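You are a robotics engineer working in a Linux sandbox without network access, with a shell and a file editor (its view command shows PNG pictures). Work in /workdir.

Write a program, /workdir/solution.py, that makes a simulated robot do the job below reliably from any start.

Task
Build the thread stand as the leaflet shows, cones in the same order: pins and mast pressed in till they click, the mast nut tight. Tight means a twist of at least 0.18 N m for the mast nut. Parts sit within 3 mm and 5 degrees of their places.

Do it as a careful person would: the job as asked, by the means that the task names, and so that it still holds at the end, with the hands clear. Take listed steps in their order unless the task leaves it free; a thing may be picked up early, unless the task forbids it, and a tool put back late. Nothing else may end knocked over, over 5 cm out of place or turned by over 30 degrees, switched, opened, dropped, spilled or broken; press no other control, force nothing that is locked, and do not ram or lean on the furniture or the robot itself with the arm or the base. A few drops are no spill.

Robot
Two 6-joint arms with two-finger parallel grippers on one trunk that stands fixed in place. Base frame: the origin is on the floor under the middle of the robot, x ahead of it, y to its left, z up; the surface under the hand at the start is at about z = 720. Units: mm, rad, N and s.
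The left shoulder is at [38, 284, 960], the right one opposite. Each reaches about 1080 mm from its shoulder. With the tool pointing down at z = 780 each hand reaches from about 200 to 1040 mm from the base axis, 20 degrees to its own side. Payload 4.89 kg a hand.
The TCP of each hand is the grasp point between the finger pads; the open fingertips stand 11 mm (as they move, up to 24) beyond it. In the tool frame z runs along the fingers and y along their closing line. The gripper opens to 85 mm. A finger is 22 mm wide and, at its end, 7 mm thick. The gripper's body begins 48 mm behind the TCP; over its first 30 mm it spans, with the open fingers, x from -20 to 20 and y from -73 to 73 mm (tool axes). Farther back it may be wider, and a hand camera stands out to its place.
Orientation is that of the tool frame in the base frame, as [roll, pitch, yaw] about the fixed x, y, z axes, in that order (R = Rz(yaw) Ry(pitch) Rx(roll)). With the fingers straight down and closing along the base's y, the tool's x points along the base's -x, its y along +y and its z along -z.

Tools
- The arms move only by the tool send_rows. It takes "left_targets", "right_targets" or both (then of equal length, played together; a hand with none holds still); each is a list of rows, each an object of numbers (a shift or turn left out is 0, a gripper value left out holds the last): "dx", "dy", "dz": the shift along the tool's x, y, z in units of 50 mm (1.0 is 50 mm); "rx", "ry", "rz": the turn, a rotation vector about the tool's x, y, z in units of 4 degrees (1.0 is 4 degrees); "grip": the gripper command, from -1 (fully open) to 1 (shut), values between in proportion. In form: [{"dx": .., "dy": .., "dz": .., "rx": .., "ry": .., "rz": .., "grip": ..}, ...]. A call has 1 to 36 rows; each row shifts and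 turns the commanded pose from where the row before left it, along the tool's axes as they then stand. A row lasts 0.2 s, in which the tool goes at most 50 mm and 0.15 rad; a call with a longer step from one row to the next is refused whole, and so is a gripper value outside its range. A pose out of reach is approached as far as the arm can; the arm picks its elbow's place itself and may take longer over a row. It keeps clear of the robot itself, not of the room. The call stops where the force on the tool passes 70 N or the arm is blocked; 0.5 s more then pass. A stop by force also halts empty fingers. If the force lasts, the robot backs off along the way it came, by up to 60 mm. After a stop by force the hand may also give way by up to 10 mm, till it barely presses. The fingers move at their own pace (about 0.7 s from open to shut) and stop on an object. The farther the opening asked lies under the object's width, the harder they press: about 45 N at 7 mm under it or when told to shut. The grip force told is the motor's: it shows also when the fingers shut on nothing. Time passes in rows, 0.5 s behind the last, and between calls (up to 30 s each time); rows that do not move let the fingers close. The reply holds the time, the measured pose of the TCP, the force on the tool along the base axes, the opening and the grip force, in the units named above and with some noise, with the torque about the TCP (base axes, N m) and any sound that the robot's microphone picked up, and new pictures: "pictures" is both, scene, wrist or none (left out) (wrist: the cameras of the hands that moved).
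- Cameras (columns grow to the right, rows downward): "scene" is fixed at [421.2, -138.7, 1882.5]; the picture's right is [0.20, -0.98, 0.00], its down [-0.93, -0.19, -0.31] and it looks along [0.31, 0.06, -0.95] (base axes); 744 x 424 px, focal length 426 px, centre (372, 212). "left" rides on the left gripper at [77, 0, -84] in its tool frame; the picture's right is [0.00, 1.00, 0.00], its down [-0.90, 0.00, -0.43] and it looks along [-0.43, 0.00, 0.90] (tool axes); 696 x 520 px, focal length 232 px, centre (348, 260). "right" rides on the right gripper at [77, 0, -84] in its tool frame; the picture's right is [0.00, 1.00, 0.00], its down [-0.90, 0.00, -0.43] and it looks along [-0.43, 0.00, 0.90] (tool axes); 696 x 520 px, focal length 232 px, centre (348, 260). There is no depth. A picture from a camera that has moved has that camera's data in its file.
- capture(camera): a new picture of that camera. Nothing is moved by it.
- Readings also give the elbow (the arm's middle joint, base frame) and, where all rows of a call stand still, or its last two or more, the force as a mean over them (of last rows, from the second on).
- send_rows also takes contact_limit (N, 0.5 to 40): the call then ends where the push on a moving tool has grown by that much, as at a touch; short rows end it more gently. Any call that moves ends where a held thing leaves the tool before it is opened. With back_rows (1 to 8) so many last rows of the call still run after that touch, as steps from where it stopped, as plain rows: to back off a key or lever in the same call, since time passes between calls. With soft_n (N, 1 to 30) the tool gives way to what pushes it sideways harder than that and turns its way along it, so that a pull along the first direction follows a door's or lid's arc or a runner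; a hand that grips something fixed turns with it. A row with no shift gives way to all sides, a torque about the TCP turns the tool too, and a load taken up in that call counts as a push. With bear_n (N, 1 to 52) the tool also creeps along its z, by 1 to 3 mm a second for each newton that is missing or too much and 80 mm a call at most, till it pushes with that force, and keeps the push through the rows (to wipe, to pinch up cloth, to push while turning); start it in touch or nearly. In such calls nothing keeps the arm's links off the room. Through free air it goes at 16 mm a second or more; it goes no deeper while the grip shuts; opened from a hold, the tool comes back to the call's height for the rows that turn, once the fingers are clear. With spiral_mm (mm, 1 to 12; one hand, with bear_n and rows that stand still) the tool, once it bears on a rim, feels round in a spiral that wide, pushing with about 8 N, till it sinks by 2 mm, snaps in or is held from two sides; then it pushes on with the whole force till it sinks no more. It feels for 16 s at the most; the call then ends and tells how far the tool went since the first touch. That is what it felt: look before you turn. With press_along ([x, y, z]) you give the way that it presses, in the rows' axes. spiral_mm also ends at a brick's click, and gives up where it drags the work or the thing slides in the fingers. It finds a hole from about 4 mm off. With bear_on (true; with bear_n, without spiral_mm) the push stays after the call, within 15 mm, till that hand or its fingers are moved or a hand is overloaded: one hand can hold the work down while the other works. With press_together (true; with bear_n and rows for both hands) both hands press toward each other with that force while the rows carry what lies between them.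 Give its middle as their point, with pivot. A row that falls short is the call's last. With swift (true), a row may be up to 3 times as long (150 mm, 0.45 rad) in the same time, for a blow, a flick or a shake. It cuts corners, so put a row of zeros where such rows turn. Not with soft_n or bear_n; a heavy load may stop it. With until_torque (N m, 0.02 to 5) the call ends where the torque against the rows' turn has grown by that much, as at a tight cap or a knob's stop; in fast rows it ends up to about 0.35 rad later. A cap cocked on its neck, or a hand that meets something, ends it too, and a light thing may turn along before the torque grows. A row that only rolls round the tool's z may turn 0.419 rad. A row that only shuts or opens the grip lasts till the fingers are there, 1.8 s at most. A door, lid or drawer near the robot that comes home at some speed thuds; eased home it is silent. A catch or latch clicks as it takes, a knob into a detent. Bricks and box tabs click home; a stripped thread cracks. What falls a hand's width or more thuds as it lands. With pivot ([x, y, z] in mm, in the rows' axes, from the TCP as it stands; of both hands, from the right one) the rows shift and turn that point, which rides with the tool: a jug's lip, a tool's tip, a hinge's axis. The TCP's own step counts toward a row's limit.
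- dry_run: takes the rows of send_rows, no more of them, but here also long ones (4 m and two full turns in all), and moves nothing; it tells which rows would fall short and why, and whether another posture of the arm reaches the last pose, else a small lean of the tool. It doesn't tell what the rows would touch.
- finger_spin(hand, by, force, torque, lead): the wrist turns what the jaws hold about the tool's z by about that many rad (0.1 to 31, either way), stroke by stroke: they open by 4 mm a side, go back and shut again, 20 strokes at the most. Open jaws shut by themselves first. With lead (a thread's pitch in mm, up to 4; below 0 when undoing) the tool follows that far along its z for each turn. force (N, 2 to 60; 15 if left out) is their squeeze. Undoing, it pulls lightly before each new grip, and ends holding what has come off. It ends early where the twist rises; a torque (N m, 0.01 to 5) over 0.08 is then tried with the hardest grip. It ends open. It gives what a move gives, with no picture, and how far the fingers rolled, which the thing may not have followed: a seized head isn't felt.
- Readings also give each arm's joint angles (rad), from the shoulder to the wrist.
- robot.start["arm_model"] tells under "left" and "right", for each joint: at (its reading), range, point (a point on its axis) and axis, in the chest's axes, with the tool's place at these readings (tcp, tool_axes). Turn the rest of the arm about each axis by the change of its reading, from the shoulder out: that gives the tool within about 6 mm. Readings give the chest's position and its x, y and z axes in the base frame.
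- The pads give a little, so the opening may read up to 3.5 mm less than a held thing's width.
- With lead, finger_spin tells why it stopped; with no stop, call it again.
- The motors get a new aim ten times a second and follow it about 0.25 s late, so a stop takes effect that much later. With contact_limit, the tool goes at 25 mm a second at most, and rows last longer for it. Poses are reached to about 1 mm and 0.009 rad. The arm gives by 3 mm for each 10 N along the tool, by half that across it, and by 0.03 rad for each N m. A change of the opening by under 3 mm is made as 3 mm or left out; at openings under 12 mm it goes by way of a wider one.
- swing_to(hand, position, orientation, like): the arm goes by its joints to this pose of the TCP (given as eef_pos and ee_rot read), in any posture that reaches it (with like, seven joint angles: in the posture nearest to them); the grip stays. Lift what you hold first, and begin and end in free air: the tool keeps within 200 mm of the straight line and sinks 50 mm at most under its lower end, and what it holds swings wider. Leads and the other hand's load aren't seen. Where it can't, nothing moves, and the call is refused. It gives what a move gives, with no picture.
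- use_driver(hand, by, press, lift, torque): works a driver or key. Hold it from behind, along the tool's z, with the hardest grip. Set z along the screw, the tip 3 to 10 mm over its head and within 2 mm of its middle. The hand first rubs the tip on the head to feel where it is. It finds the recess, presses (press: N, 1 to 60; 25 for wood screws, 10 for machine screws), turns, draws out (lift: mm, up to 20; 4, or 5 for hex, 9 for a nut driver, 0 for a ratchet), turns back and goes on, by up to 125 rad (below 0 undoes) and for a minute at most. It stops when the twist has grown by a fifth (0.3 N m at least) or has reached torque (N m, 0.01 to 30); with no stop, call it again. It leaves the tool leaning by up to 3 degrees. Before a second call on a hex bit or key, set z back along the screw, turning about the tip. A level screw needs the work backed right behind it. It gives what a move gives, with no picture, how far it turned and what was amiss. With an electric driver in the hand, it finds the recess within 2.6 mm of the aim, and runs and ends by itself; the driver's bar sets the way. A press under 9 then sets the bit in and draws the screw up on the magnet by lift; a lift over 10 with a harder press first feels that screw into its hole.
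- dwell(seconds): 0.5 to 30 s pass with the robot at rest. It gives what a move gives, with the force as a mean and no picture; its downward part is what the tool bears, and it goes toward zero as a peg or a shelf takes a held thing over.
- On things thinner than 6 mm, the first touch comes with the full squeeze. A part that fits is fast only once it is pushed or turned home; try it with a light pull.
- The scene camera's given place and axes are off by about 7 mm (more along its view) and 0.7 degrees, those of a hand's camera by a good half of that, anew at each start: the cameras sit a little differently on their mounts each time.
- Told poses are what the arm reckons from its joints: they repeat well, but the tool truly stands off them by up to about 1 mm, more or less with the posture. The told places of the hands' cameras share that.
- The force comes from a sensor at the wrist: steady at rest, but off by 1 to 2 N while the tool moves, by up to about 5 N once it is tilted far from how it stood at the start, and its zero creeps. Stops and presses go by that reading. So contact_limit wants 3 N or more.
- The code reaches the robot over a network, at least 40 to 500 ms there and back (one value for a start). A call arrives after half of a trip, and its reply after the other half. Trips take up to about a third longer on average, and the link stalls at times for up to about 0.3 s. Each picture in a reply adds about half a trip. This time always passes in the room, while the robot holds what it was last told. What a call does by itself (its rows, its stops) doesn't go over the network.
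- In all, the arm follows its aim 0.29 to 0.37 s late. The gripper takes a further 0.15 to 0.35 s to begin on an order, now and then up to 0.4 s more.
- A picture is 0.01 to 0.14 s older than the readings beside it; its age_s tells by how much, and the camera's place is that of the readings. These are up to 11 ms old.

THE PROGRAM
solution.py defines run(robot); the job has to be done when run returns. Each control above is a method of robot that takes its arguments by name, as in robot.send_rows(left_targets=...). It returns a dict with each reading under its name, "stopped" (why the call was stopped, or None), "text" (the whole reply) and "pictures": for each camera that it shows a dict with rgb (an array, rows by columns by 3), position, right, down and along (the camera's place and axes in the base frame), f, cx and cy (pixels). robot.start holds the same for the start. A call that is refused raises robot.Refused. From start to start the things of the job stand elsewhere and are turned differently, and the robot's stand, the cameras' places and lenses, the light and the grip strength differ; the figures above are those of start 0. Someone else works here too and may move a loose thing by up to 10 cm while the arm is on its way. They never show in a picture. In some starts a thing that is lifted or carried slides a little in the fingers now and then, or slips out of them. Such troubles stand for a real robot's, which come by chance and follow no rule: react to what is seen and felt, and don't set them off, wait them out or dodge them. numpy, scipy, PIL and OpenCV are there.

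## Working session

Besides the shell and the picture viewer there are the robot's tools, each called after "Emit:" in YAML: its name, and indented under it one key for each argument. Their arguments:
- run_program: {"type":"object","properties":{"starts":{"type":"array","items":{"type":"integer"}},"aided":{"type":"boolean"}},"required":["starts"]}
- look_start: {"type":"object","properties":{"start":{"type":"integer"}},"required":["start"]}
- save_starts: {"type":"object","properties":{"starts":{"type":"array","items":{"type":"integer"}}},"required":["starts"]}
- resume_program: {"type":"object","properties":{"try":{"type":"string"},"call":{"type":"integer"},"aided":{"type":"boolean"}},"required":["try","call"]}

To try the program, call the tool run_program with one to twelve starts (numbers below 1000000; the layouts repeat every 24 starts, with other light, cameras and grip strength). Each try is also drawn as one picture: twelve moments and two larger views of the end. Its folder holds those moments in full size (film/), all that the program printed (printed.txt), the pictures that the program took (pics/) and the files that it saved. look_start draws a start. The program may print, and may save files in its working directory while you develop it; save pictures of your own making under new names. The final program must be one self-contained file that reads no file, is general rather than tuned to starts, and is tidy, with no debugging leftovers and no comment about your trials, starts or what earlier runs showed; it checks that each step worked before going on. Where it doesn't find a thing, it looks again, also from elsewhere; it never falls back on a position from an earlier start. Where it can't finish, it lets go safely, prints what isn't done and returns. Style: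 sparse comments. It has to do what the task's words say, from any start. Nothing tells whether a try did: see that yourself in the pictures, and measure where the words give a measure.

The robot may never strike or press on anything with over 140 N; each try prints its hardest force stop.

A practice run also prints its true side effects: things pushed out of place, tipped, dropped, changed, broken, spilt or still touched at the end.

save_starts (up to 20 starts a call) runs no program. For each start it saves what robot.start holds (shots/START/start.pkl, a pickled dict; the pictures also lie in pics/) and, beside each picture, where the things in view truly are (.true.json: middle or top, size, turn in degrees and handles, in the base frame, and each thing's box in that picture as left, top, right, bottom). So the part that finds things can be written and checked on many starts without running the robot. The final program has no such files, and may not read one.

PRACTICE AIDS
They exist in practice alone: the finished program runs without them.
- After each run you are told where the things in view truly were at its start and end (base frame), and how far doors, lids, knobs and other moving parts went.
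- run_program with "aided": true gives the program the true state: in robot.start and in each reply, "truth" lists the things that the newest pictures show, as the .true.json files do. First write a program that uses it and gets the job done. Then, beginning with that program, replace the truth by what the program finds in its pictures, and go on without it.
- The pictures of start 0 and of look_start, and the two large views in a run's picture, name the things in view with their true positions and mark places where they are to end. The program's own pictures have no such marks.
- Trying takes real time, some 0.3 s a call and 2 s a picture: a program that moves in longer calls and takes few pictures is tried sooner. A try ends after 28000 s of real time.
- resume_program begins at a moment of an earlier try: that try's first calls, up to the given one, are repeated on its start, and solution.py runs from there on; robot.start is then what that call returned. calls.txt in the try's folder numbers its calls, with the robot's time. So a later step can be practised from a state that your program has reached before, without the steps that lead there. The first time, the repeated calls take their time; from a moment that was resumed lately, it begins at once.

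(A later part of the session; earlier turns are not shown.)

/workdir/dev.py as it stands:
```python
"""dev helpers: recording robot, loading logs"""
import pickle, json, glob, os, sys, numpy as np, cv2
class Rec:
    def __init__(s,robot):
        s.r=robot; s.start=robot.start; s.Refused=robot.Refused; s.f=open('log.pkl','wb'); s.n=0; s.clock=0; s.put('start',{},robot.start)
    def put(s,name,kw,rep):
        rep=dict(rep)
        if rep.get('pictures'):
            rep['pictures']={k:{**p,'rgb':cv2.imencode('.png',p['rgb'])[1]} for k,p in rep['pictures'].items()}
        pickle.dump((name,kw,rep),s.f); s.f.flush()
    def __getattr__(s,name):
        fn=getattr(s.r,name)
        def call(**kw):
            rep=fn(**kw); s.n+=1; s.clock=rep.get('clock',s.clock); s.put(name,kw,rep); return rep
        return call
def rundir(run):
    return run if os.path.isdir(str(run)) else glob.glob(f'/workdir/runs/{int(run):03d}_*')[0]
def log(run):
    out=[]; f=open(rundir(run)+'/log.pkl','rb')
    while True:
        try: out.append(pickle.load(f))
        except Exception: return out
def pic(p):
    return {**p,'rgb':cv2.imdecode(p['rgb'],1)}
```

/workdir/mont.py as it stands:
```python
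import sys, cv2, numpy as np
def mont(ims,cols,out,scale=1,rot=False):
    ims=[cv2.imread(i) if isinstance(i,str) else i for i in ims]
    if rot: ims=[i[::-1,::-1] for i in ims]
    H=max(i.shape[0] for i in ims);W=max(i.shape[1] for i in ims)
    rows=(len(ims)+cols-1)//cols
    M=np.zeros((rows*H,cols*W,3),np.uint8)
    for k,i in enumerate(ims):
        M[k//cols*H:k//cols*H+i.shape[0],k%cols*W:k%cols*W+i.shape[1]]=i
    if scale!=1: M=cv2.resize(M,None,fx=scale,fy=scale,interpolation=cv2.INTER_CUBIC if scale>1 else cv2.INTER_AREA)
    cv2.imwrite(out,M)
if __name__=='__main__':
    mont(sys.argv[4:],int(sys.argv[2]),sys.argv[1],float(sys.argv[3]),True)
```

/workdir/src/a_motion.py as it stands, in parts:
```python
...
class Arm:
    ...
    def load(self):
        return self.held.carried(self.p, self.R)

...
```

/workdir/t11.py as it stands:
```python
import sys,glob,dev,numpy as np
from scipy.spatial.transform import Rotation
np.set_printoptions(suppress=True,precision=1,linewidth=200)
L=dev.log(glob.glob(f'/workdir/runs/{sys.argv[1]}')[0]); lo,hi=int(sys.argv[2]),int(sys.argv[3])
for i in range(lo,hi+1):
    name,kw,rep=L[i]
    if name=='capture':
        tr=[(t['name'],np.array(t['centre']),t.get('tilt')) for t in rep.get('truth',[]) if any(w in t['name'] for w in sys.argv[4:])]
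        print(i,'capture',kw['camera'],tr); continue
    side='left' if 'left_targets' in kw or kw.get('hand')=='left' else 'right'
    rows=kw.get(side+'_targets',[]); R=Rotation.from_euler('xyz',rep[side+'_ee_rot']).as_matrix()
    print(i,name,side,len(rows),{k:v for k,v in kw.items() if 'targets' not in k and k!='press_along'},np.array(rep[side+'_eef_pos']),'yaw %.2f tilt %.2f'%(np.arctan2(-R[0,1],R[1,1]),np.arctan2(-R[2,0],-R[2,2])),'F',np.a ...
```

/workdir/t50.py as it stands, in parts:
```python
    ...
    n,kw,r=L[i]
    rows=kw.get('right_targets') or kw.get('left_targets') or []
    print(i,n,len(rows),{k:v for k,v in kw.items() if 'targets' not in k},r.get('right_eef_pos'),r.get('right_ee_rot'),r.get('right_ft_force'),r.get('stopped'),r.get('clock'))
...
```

```bash
cd /workdir && python t11.py 031_start180 462 470 | cut -c1-150; grep -n "stock" runs/031_start180/notes.txt | head -2 | cut -c1-900; grep -n "guesses" runs/031_start180/notes.txt | cut -c1-330 | sed 's/array//g; s/\.,/,/g' | head -8; python - <<'E'
import pickle,numpy as np
W=pickle.load(open('worlds.pkl','rb'))
for i,w in (W.items() if hasattr(W,'items') else enumerate(W)): print(i,[(p.round(),round(float(np.arctan2(-R[0,1],R[1,1])),2)) for p,R,c in w['leaflet']], w['rack'][0][0].round())
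E
```

```text
462 send_rows right 11 {} [ 920.9 -675.9 1132.9] yaw -0.98 tilt 0.38 F [-0.4  0.6 -0.8] w 84.8 0.0  []
463 capture right []
464 send_rows right 21 {} [ 919.7 -679.6 1133.2] yaw -1.05 tilt 0.37 F [ 0.1 -1.1 -0.7] w 84.8 0.1  []
465 send_rows right 7 {} [ 756.  -747.4 1014.4] yaw -1.05 tilt 0.37 F [-0.6 -1.1 -0.4] w 84.8 0.0  []
466 capture right []
467 send_rows right 8 {} [ 454.6 -802.6  921.4] yaw -0.89 tilt 0.37 F [ 0.  -1.1 -0.2] w 84.8 0.0  []
468 send_rows right 19 {} [ 276.1 -704.2  819.4] yaw -0.90 tilt 0.36 F [-0.3 -1.1 -0.5] w 84.8 0.1  []
469 capture right []
470 send_rows right 24 {} [ 545.2 -825.3  796.3] yaw 2.14 tilt -0.42 F [-0.2 -1.1 -0.5] w 84.8 0.0  []
3:68 t122 stock [('base', array([ 698., -130.])), ('pin', array([ 840., -344.])), ('pin', array([ 836., -388.])), ('pin', array([ 832., -433.])), ('pin', array([ 828., -478.])), ('mast', array([ 823., -528.])), ('pad', array([ 579., -488.])), ('pad', array([ 664., -508.])), ('pad', array([ 601., -401.])), ('pad', array([ 685., -421.])), ('holder', array([703., 382.])), ('holder', array([553., 288.])), ('holder', array([ 862., -105.])), ('holder', array([507., -99.])), ('brown cone', array([937., 352.])), ('blue cone', array([925.,  50.])), ('yellow cone', array([739.,  96.])), ('white cone', array([863., 198.])), ('nut', array([ 564., -597.])), ('guide', array([596., -53.]))] missing []
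14:134 t274 stock [('base', array([ 698., -130.])), ('pin', array([ 841., -344.])), ('pin', array([ 837., -389.])), ('pin', array([ 828., -478.])), ('mast', array([ 823., -528.])), ('pad', array([ 579., -488.])), ('pad', array([ 664., -508.])), ('pad', array([ 601., -401.])), ('pad', array([ 685., -421.])), ('holder', array([703., 382.])), ('holder', array([553., 288.])), ('holder', array([ 862., -105.])), ('holder', array([507., -99.])), ('brown cone', array([937., 352.])), ('blue cone', array([925.,  50.])), ('yellow cone', array([739.,  96.])), ('white cone', array([863., 198.])), ('nut', array([ 564., -597.])), ('guide', array([596., -53.])), ('pin', array([ 639., -364.]))] missing []
12:124 t236 guesses pin [(([ 617, -321,  725.]), 1.67), (([ 832, -434,  771.]), 0.84), (([698, -75, 771.]), 0.24), (([698,   5, 771.]), -0.13), (([ 697, -265,  771.]), -0.14), (([ 698, -185,  771.]), -0.2)]
23:190 t368 guesses pin [(([ 538, -307,  725.]), 1.5), (([614, -52, 729.]), 0.41), (([698, -75, 771.]), 0.26), (([ 833, -433,  771.]), 0.04), (([ 698, -185,  771.]), -0.08), (([698,   5, 771.]), -0.12)]
34:256 t498 guesses pin [(([ 695, -304,  743.]), 1.37), (([ 697, -265,  771.]), 0.36), (([698, -75, 771.]), 0.28), (([ 833, -433,  771.]), -0.04), (([699,   5, 771.]), -0.18), (([ 698, -185,  771.]), -0.22)]
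53:345 t680 guesses pin [(([ 798, -307,  725.]), 1.27), (([ 837, -389,  771.]), 0.67), (([698, -75, 771.]), 0.23), (([ 832, -433,  771.]), 0.04), (([ 697, -185,  771.]), -0.17), (([740,  45, 725.]), -0.18)]
64:411 t816 guesses pin [(([ 794, -287,  725.]), 1.18), (([ 906, -403,  725.]), 0.52), (([ 836, -434,  771.]), 0.41), (([698, -75, 771.]), 0.35), (([ 842, -389,  771.]), 0.02), (([ 698, -185,  771.]), -0.12)]
68:469 t935 guesses pin [(([ 837, -434,  771.]), 0.86), (([1236, -402,  725.]), 0.44), (([1137, -750,  725.]), 0.41), (([ 843, -390,  771.]), 0.37), (([ 800, -294,  725.]), 0.34), (([1241, -199,  725.]), 0.25)]
71:513 t1028 guesses pin [(([ 945, -507,  725.]), 0.88), (([ 794, -286,  725.]), 0.79), (([1162, -783,  733.]), 0.66), (([ 916, -338,  725.]), 0.46), (([1112, -650,  725.]), 0.4), (([ 924, -378,  725.]), 0.38)]
84:593 t1204 guesses pin [(([ 779, -273,  725.]), 0.95), (([698, -75, 771.]), 0.22), (([ 836, -434,  771.]), 0.05), (([ 841, -389,  771.]), -0.1), (([ 698, -185,  771.]), -0.15), (([ 697, -265,  771.]), -0.22)]
0 [(array([1001., -343.,  720.]), -0.03)] [ 929. -344.  720.]
1 [(array([ 945., -352.,  721.]), -0.0)] [ 885. -373.  721.]
2 [(array([ 997., -230.,  721.]), -0.03)] [ 929. -309.  721.]
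3 [(array([1000., -359.,  720.]), 0.02)] [ 933. -380.  720.]
4 [(array([ 997., -250.,  720.]), -0.01)] [ 929. -342.  720.]
5 [(array([ 976., -311.,  720.]), -0.03)] [ 921. -355.  720.]
6 [(array([ 944., -299.,  720.]), -0.01)] [ 893. -363.  720.]
7 [(array([ 945., -202.,  720.]), 0.01)] [ 884. -225.  720.]
8 [(array([ 939., -303.,  720.]), -0.07)] [ 879. -361.  720.]
9 [(array([ 930., -249.,  720.]), -0.02)] [ 875. -291.  720.]
10 [(array([ 942., -351.,  719.]), -0.0)] [ 893. -350.  719.]
11 [(array([ 997., -302.,  719.]), 0.0)] [ 932. -322.  719.]
12 [(array([ 897., -413.,  720.]), -0.02)] [ 832. -438.  720.]
13 [(array([1001., -413.,  720.]), -0.03)] [ 940. -424.  720.]
14 [(array([ 998., -274.,  720.]), 0.01)] [ 941. -294.  720.]
15 [(array([ 984., -360.,  720.]), 0.01)] [ 915. -380.  720.]
16 [(array([ 981., -393.,  720.]), 0.03)] [ 925. -388.  720.]
17 [(array([ 991., -292.,  720.]), -0.07)] [ 920. -321.  720.]
18 [(array([ 987., -199.,  720.]), -0.03)] [ 937. -266.  720.]
19 [(array([ 943., -351.,  720.]), -0.0)] [ 897. -288.  720.]
20 [(array([ 987., -262.,  720.]), -0.0)] [ 920. -317.  720.]
21 [(array([ 950., -274.,  720.]), -0.03)] [ 877. -277.  720.]
22 [(array([ 946., -252.,  720.]), 0.01)] [ 891. -350.  720.]
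23 [(array([1046., -305.,  720.]), 0.04)] [ 975. -385.  720.]
```

```bash
cd /workdir && cat > t60.py <<'E'
from core import *
import sys
cv2.setNumThreads(1)
L=dev.log(glob.glob('/workdir/runs/031_start180')[0])
for i in (426,427,447,448): print(i,L[i][0],L[i][2]['text'][:900].replace('\n',' | '),'\n')
print([{k:round(v,2) for k,v in r.items()} for r in L[427][1]['right_targets']][:6])
E
OMP_NUM_THREADS=1 python t60.py; python t11.py 031_start180 444 452 | cut -c1-150; cat rp1.log rp2.log
```

```text
426 send_rows clock: 864.7 | left_eef_pos: [479.5, 600.6, 1099.3] | left_ee_rot: [3.133, -0.01, -3.14] | left_ft_force: [-0.3, -0.4, 0.0] | left_wrist_torque: [0.06, -0.04, 0.01] | left_grip_width: 85.2 | left_gripper_force: 0.0 | left_joint angles: [-0.695, -0.12, 0.0, 1.796, 1.672, 1.585, -0.695] | left_elbow: [25.0, 382.0, 1382.1] | right_eef_pos: [986.4, -420.3, 883.1] | right_ee_rot: [2.985, 0.345, 2.108] | right_ft_force: [-12.4, -0.5, 2.7] | right_wrist_torque: [-0.01, -0.33, 0.11] | right_grip_width: 82.8 | right_gripper_force: 0.0 | right_joint angles: [-0.099, 1.052, 0.0, 0.766, 2.154, 1.749, 0.876] | right_elbow: [428.0, -449.0, 1171.0] | right joints allow a turn about the tool's z of: [2.094, -3.84] | chest position: [-0.4, -0.0, 960.0] | chest axes: [[1.0, 0.0002, 0.0008], [-0.0002, 1.0, -0.0001], [-0.0008, 0.0001, 1.0]] | stops so far: 1, the hardest at 74 N | stopped in row 6 (right hand): the force on the tool passed its limi 

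427 send_rows clock: 866.7 | left_eef_pos: [480.4, 600.5, 1098.8] | left_ee_rot: [3.133, -0.01, -3.142] | left_ft_force: [-0.3, -0.7, -0.2] | left_wrist_torque: [0.1, -0.07, 0.0] | left_grip_width: 85.2 | left_gripper_force: 0.0 | left_joint angles: [-0.695, -0.12, 0.0, 1.796, 1.672, 1.585, -0.695] | left_elbow: [25.0, 382.0, 1382.1] | right_eef_pos: [985.3, -419.8, 993.3] | right_ee_rot: [-3.113, 0.341, 2.168] | right_ft_force: [0.3, -0.7, -0.7] | right_wrist_torque: [0.1, 0.04, -0.01] | right_grip_width: 84.8 | right_gripper_force: 0.0 | right_joint angles: [-0.072, 1.257, 0.0, 0.028, 1.478, 1.855, 0.88] | right_elbow: [464.0, -441.9, 1090.9] | right hand out of reach, approached as far as the arm can: row 5 (row 5: joint 3 at its end (1 is at the shoulder); short by 29.0 mm and 0.0 rad) | right joints allow a turn about the tool's z of: [2.094, -3.84] | chest position: [0.2, -0.0, 960.0] | chest axes: [[1.0, 0.0, -0.0001], [0.0, 1.0, 0.0 

447 send_rows clock: 900.0 | left_eef_pos: [929.7, 480.0, 1060.4] | left_ee_rot: [-3.137, -0.34, -0.445] | left_ft_force: [0.2, -1.3, -0.1] | left_wrist_torque: [0.16, 0.02, 0.04] | left_grip_width: 85.2 | left_gripper_force: 0.0 | left_joint angles: [-0.284, 0.791, 0.0, 0.771, 1.822, 1.349, 2.44] | left_elbow: [352.0, 498.1, 1259.0] | right_eef_pos: [54.2, -369.9, 1102.8] | right_ee_rot: [-3.112, 0.363, 2.166] | right_ft_force: [0.9, -1.1, -0.9] | right_wrist_torque: [0.14, 0.11, -0.02] | right_grip_width: 84.8 | right_gripper_force: 0.0 | right_joint angles: [0.374, -1.281, 0.0, 2.185, 0.958, 1.93, 1.346] | right_elbow: [-322.1, -561.9, 1081.7] | right hand out of reach, approached as far as the arm can: row 1 (row 1: the arm can't take that pose from this posture; short by 42.0 mm and 0.0 rad) | right joints allow a turn about the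 tool's z of: [1.745, -4.538] | chest position: [0.1, -0.0, 960.0] | chest axes: [[1.0, 0.0, 0.0], [0.0, 1.0, 

448 send_rows clock: 902.6 | left_eef_pos: [930.5, 160.1, 1057.2] | left_ee_rot: [-3.136, -0.337, -0.646] | left_ft_force: [0.5, -0.5, -0.5] | left_wrist_torque: [0.04, 0.06, 0.01] | left_grip_width: 85.2 | left_gripper_force: 0.0 | left_joint angles: [0.096, 0.913, 0.0, 0.564, 1.772, 1.403, 2.62] | left_elbow: [394.0, 380.0, 1219.8] | right_eef_pos: [54.2, -370.0, 1102.8] | right_ee_rot: [-3.114, 0.363, 2.166] | right_ft_force: [0.2, -1.1, -0.8] | right_wrist_torque: [0.14, 0.03, 0.02] | right_grip_width: 84.8 | right_gripper_force: 0.1 | right_joint angles: [0.372, -1.281, 0.0, 2.185, 0.958, 1.93, 1.342] | right_elbow: [-321.8, -561.0, 1081.0] | left joints allow a turn about the tool's z of: [5.585, -0.349] | chest position: [0.1, -0.1, 960.0] | chest axes: [[1.0, -0.0002, 0.0], [0.0002, 1.0, 0.0001], [0.0, -0.0001, 1.0]] | stops so far: 1, the hardest at 74 N 

[{'dx': -0.19, 'dy': 0.08, 'dz': -0.52, 'rx': 1.95, 'ry': 0.0, 'rz': -0.71}, {'dx': -0.19, 'dy': 0.0, 'dz': -0.53, 'rx': 0.03, 'ry': 0.0, 'rz': -0.01}, {'dx': -0.19, 'dy': -0.0, 'dz': -0.53, 'rx': -0.0, 'ry': 0.0, 'rz': 0.0}, {'dx': -0.15, 'dy': -0.07, 'dz': -0.54, 'rx': -0.0, 'ry': 0.0, 'rz': 0.0}, {'dx': -0.11, 'dy': -0.13, 'dz': -0.56, 'rx': 0.0, 'ry': 0.0, 'rz': 0.0}, {'dx': 0.16, 'dy': -0.85, 'dz': -0.17, 'rx': -0.38, 'ry': 0.42, 'rz': -1.11}]
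444 send_rows left 21 {} [ 929.7  479.9 1059.1] yaw 2.70 tilt -0.34 F [ 0.2 -1.1 -0.7] w 85.2 0.0  []
445 send_rows left 1 {} [ 929.7  480.  1060.4] yaw 2.70 tilt -0.34 F [ 0.1 -1.3 -0.5] w 85.2 0.1  []
446 capture left []
447 send_rows right 11 {} [  54.2 -369.9 1102.8] yaw -0.99 tilt 0.36 F [ 0.9 -1.1 -0.9] w 84.8 0.0  []
448 send_rows left 8 {} [ 930.5  160.1 1057.2] yaw 2.50 tilt -0.34 F [ 0.5 -0.5 -0.5] w 85.2 0.0  []
449 send_rows left 1 {} [ 930.2  159.9 1059.7] yaw 2.50 tilt -0.34 F [ 0.3 -0.8 -0.5] w 85.2 0.1  []
450 capture left []
451 send_rows left 20 {} [ 480.   599.8 1098.9] yaw 0.00 tilt -0.01 F [ 0.  -0.5 -0.1] w 85.2 0.1  []
452 send_rows right 14 {} [  54.7 -370.4 1102.8] yaw -0.99 tilt 0.37 F [-0.1 -1.3 -0.4] w 84.8 0.0  []
```

```bash
cd /workdir && ls && cat rp1.log rp2.log | tail -30 && ls cases | tail -20 && wc -l src/* && ps aux | grep python | head
```

```text
__pycache__
build.py
cal.pkl
cases
core.py
data.py
dev.py
e1.log
e2.log
fix_c.npy
fix_l.npy
h.py
insp.pkl
lib0.py
lib1.py
lint.py
m1.py
m2.py
m3.py
m4.py
m5.py
m6.py
m7.py
mc_all.log
mc_mast.log
mont.py
old1
old2
old3
old4
old5
old6
old7
old8
old9
pics
pins.pkl
rect.py
resume.json
rp.py
rp1.log
rp2.log
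runs
shots
show.py
solution.py
src
start0
t1.py
t10.py
t11.py
t12.py
t13.py
t14.py
t15.py
t16.py
t17.py
t18.py
t19.py
t2.py
t20.py
t21.py
t22.py
t23.py
t24.py
t25.py
t26.py
t27.py
t28.py
t29.py
t3.py
t30.py
t31.py
t32.py
t33.py
t34.py
t35.py
t36.py
t37.py
t38.py
t39.py
t4.py
t40.py
t41.py
t42.py
t43.py
t44.py
t45.py
t46.py
t47.py
t48.py
t5.py
t50.py
t51.py
t52.py
t53.py
t54.py
t55.py
t56.py
t57.py
t58.py
t59.py
t6.py
t60.py
t7.py
t8.log
t8.py
t9.py
tmp
v
vis0.py
worlds.pkl
x_inject.py
x_inject024.py
x_inject029.py
x_inject031.py
x_resume.py
x_smoke.py
020_start102.pkl
020_start103.pkl
020_start104.pkl
020_start106.pkl
020_start108.pkl
020_start112.pkl
020_start113.pkl
020_start117.pkl
020_start99.pkl
024_start120.pkl
024_start122.pkl
024_start123.pkl
024_start124.pkl
024_start126.pkl
024_start128.pkl
024_start130.pkl
025_start135.pkl
028_start151.pkl
029_start164.pkl
029_start165.pkl
  210 src/a_motion.py
  234 src/b_shapes.py
  285 src/c_vision.py
  251 src/d_find.py
  401 src/e_plan.py
  686 src/f_job.py
 2067 total
agent    13925  0.0  0.0   4320  2620 ?        S    10:19   0:00 grep python
```

```bash
cd /workdir && cat src/a_motion.py
```

```text
"""Builds the thread stand in the leaflet's order: pins, pads, holders, cones, mast, guide, nut.

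The hand cameras are calibrated on the guide's eyelets and the kit is found by fitting its shapes to their pictures.
Each part is looked at again before it is gripped, felt into its seat, and checked by click, picture or torque.
After any mishap the table is surveyed anew and the missing part is sought, stood up if need be, and mounted.
"""
import copy
import itertools
from dataclasses import dataclass, field
from functools import cached_property

import cv2
import numpy as np
from scipy.ndimage import gaussian_filter1d
from scipy.optimize import least_squares
from scipy.sparse import coo_matrix
from scipy.sparse.csgraph import dijkstra
from scipy.spatial.transform import Rotation

UP = np.array([0.0, 0.0, 1.0])
norm = np.linalg.norm


class Trouble(Exception):
    """A step did not work out; the message says what was seen or felt."""


def unit(v):
    return v / np.maximum(norm(v, axis=-1, keepdims=True), 1e-9)


def wrap(angle, period=2 * np.pi):
    return (angle + period / 2) % period - period / 2


def spin(yaw):
    c, s = np.cos(yaw), np.sin(yaw)
    return np.array([[c, -s, 0], [s, c, 0], [0, 0, 1.0]])


def pitched(angle):
    c, s = np.cos(angle), np.sin(angle)
    return np.array([[c, 0, s], [0, 1.0, 0], [-s, 0, c]])


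def step_up(value, low, high):
    return np.clip((value - low) / (high - low), 0, 1)


def apart(a, b):
    """The distance seen from above."""
    return norm(a[..., :2] - b[..., :2], axis=-1)


def heading(yaw):
    return np.stack([np.cos(yaw), np.sin(yaw), 0 * yaw], -1)


# ---------------------------------------------------------------- arms
# A pose is [x, y, z, yaw, tilt]. The jaws always close along a level line;
# tilt swings the fingers about that line, towards the heading yaw.

SHOULDER, OFFSET, UPPER, FORE, WRIST, HAND = (60, 420, 960), 134, 425, 392, 100, 242
MAX_STRETCH, MAX_ROLL = 814, np.radians(171)
MAX_TURN, MAX_SINK = 0.145, 12  # in one row; sinking is slow so that an unforeseen touch stays light
CAMERA = np.array([77.0, 0, -84])


def tool_axes(q):
    ahead, tilt = heading(q[..., 3]), q[..., 4:5]
    x = -ahead * np.cos(tilt) - UP * np.sin(tilt)
    z = ahead * np.sin(tilt) - UP * np.cos(tilt)
    return np.stack([x, np.cross(z, x), z], -1)


def between(a, b, step=45.0, turn=0.13, sink=np.inf):
    """The poses after a, up to b."""
    d = b - a
    n = max(1, int(np.ceil(max(norm(d[:3]) / step, norm(d[3:]) / turn, -d[2] / sink))))
    return a + d * np.arange(1, n + 1)[:, None] / n


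def moved(q, shift):
    return q + np.r_[shift, 0, 0]


def withdrawn(q, distance):
    back = -tool_axes(q)[..., 2]
    return q + distance * np.concatenate([back, 0 * back[..., :2]], -1)


class Arm:
    def __init__(self, robot, side):
        self.robot, self.side = robot, side
        self.sign = 1 if side == "left" else -1
        self.shoulder = np.array(SHOULDER) * [1.0, self.sign, 1]
        self.camera_fix, self.table = np.zeros(6), None  # as calibrated; the table's level as this arm sees it
        self.table_colour = np.full(3, 140.0)
        self.held, self.hold = None, None  # the load in the tool's frame, and how it is held
        self.shut_width, self.clicked = 0.0, False
        self.read(robot.start)
        self.sync()
        self.idle_force = self.force

    def read(self, reply):
        self.reply = reply
        get = lambda name: np.array(reply[f"{self.side}_{name}"], float)
        self.p, self.R = get("eef_pos"), Rotation.from_euler("xyz", get("ee_rot")).as_matrix()
        self.force, self.width, self.squeeze = get("ft_force"), float(get("grip_width")), float(get("gripper_force"))
        self.clicked |= "snap" in str(reply.get("heard"))
        pan, *_, roll = -self.sign * get("joint angles")
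        yaw = np.arctan2(-self.R[0, 1], self.R[1, 1])
        tilt = np.arctan2(-self.R[2, 0], -self.R[2, 2])
        self.q = np.r_[self.p, pan - roll + wrap(yaw - pan + roll), tilt]
        return reply

    def sync(self):
        self.aim, self.aim_axes = self.q.copy(), self.R

    def anchor(self):
        """Reckons further moves from where the hand stands, not from where it was sent."""
        self.aim[:3] = self.p

    def links(self, q):
        """Joint places for poses q, with how far the arm is stretched and the wrist rolled."""
        axes = tool_axes(q)
        x, z = axes[..., 0], axes[..., 2]
        wrist = q[..., :3] - HAND * z
        d = wrist - self.shoulder
        radius = np.maximum(norm(d[..., :2], axis=-1), OFFSET)
        pan = np.arctan2(d[..., 1], d[..., 0]) + self.sign * np.arcsin(OFFSET / radius)
        out, left = heading(pan), heading(pan + np.pi / 2)
        link = unit(np.cross(z, left))
        bend = wrist - WRIST * link
        a, b = ((bend - self.shoulder) * out).sum(-1), bend[..., 2] - self.shoulder[2]
        stretch = np.hypot(a, b)
        cosine = (UPPER ** 2 + stretch ** 2 - FORE ** 2) / (2 * UPPER * stretch)
        rise = np.arctan2(b, a) + np.arccos(np.clip(cosine, -1, 1))
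        elbow = self.shoulder + UPPER * (out * np.cos(rise)[..., None] + UP * np.sin(rise)[..., None])
        roll = np.arctan2((np.cross(-link, x) * z).sum(-1), (-link * x).sum(-1))
        roll = pan - q[..., 3] + wrap(roll - pan + q[..., 3])
        ok = (stretch < MAX_STRETCH) & (a > 220) & (abs(roll) < MAX_ROLL)
        ok &= abs((z * left).sum(-1)) < 0.8
        return dict(axes=axes, wrist=wrist, bend=bend, elbow=elbow, link=link,
                    outward=left * self.sign, stretch=stretch, roll=roll, ok=ok)

    def load(self):
        return self.held.carried(self.p, self.R)

    def gripping(self):
        return self.width > self.shut_width - 3 and self.squeeze > 1.2

    def bearing(self, point):
        d = np.asarray(point)[:2] - self.shoulder[:2]
        return np.arctan2(d[1], d[0])

    def rows(self, poses):
        rows = []
        for q in poses:
            shift = self.aim_axes.T @ (q[:3] - self.aim[:3])
            turn = Rotation.from_matrix(self.aim_axes.T @ tool_axes(q)).as_rotvec()
            turn *= MAX_TURN / max(norm(turn), MAX_TURN)
            values = np.r_[shift / 50, np.degrees(turn) / 4]
            rows.append(dict(zip(("dx", "dy", "dz", "rx", "ry", "rz"), map(float, values))))
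            self.aim, self.aim_axes = q.copy(), self.aim_axes @ Rotation.from_rotvec(turn).as_matrix()
        return rows

    def send(self, rows, **options):
        try:
            reply = self.read(self.robot.send_rows(**{f"{self.side}_targets": rows}, **options))
        except self.robot.Refused:
            self.sync()
            raise
        if reply["stopped"]:
            self.sync()
        return reply["stopped"]

    def follow(self, *corners, step=45.0, **options):
        """Goes through the corners; returns why it was stopped, or None."""
        corners = [self.aim, *corners]
        poses = np.concatenate([between(a, b, step, sink=MAX_SINK) for a, b in zip(corners, corners[1:])])
        for start in range(0, len(poses), 36):
            if self.send(self.rows(poses[start:start + 36]), **options):
                return self.reply["stopped"]

    def wait(self, seconds=0.5):
        self.read(self.robot.dwell(seconds=seconds))

    def jaws(self, width):
        """Sends the fingers to the width and waits till they rest."""
        opening = width > self.width
        self.send([{"grip": 1 - width / 42.5}])
        for _ in range(4):
            before = self.width
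            if opening and before > width - 2.5:
                break
            self.wait()
            if abs(self.width - before) < 0.5:
                break

    def settle(self, target, point=np.zeros(3), within=0.45):
        """Brings a point that rides with the tool (tool axes) over the target."""
        for _ in range(4):
            miss = (target - self.p - self.R @ point) * [1, 1, 0]
            if norm(miss) < within:
                break
            self.follow(moved(self.aim, miss if norm(miss) > 1.5 else 0.7 * miss))

    def picture(self):
        return self.robot.capture(camera=self.side)["pictures"][self.side]
```

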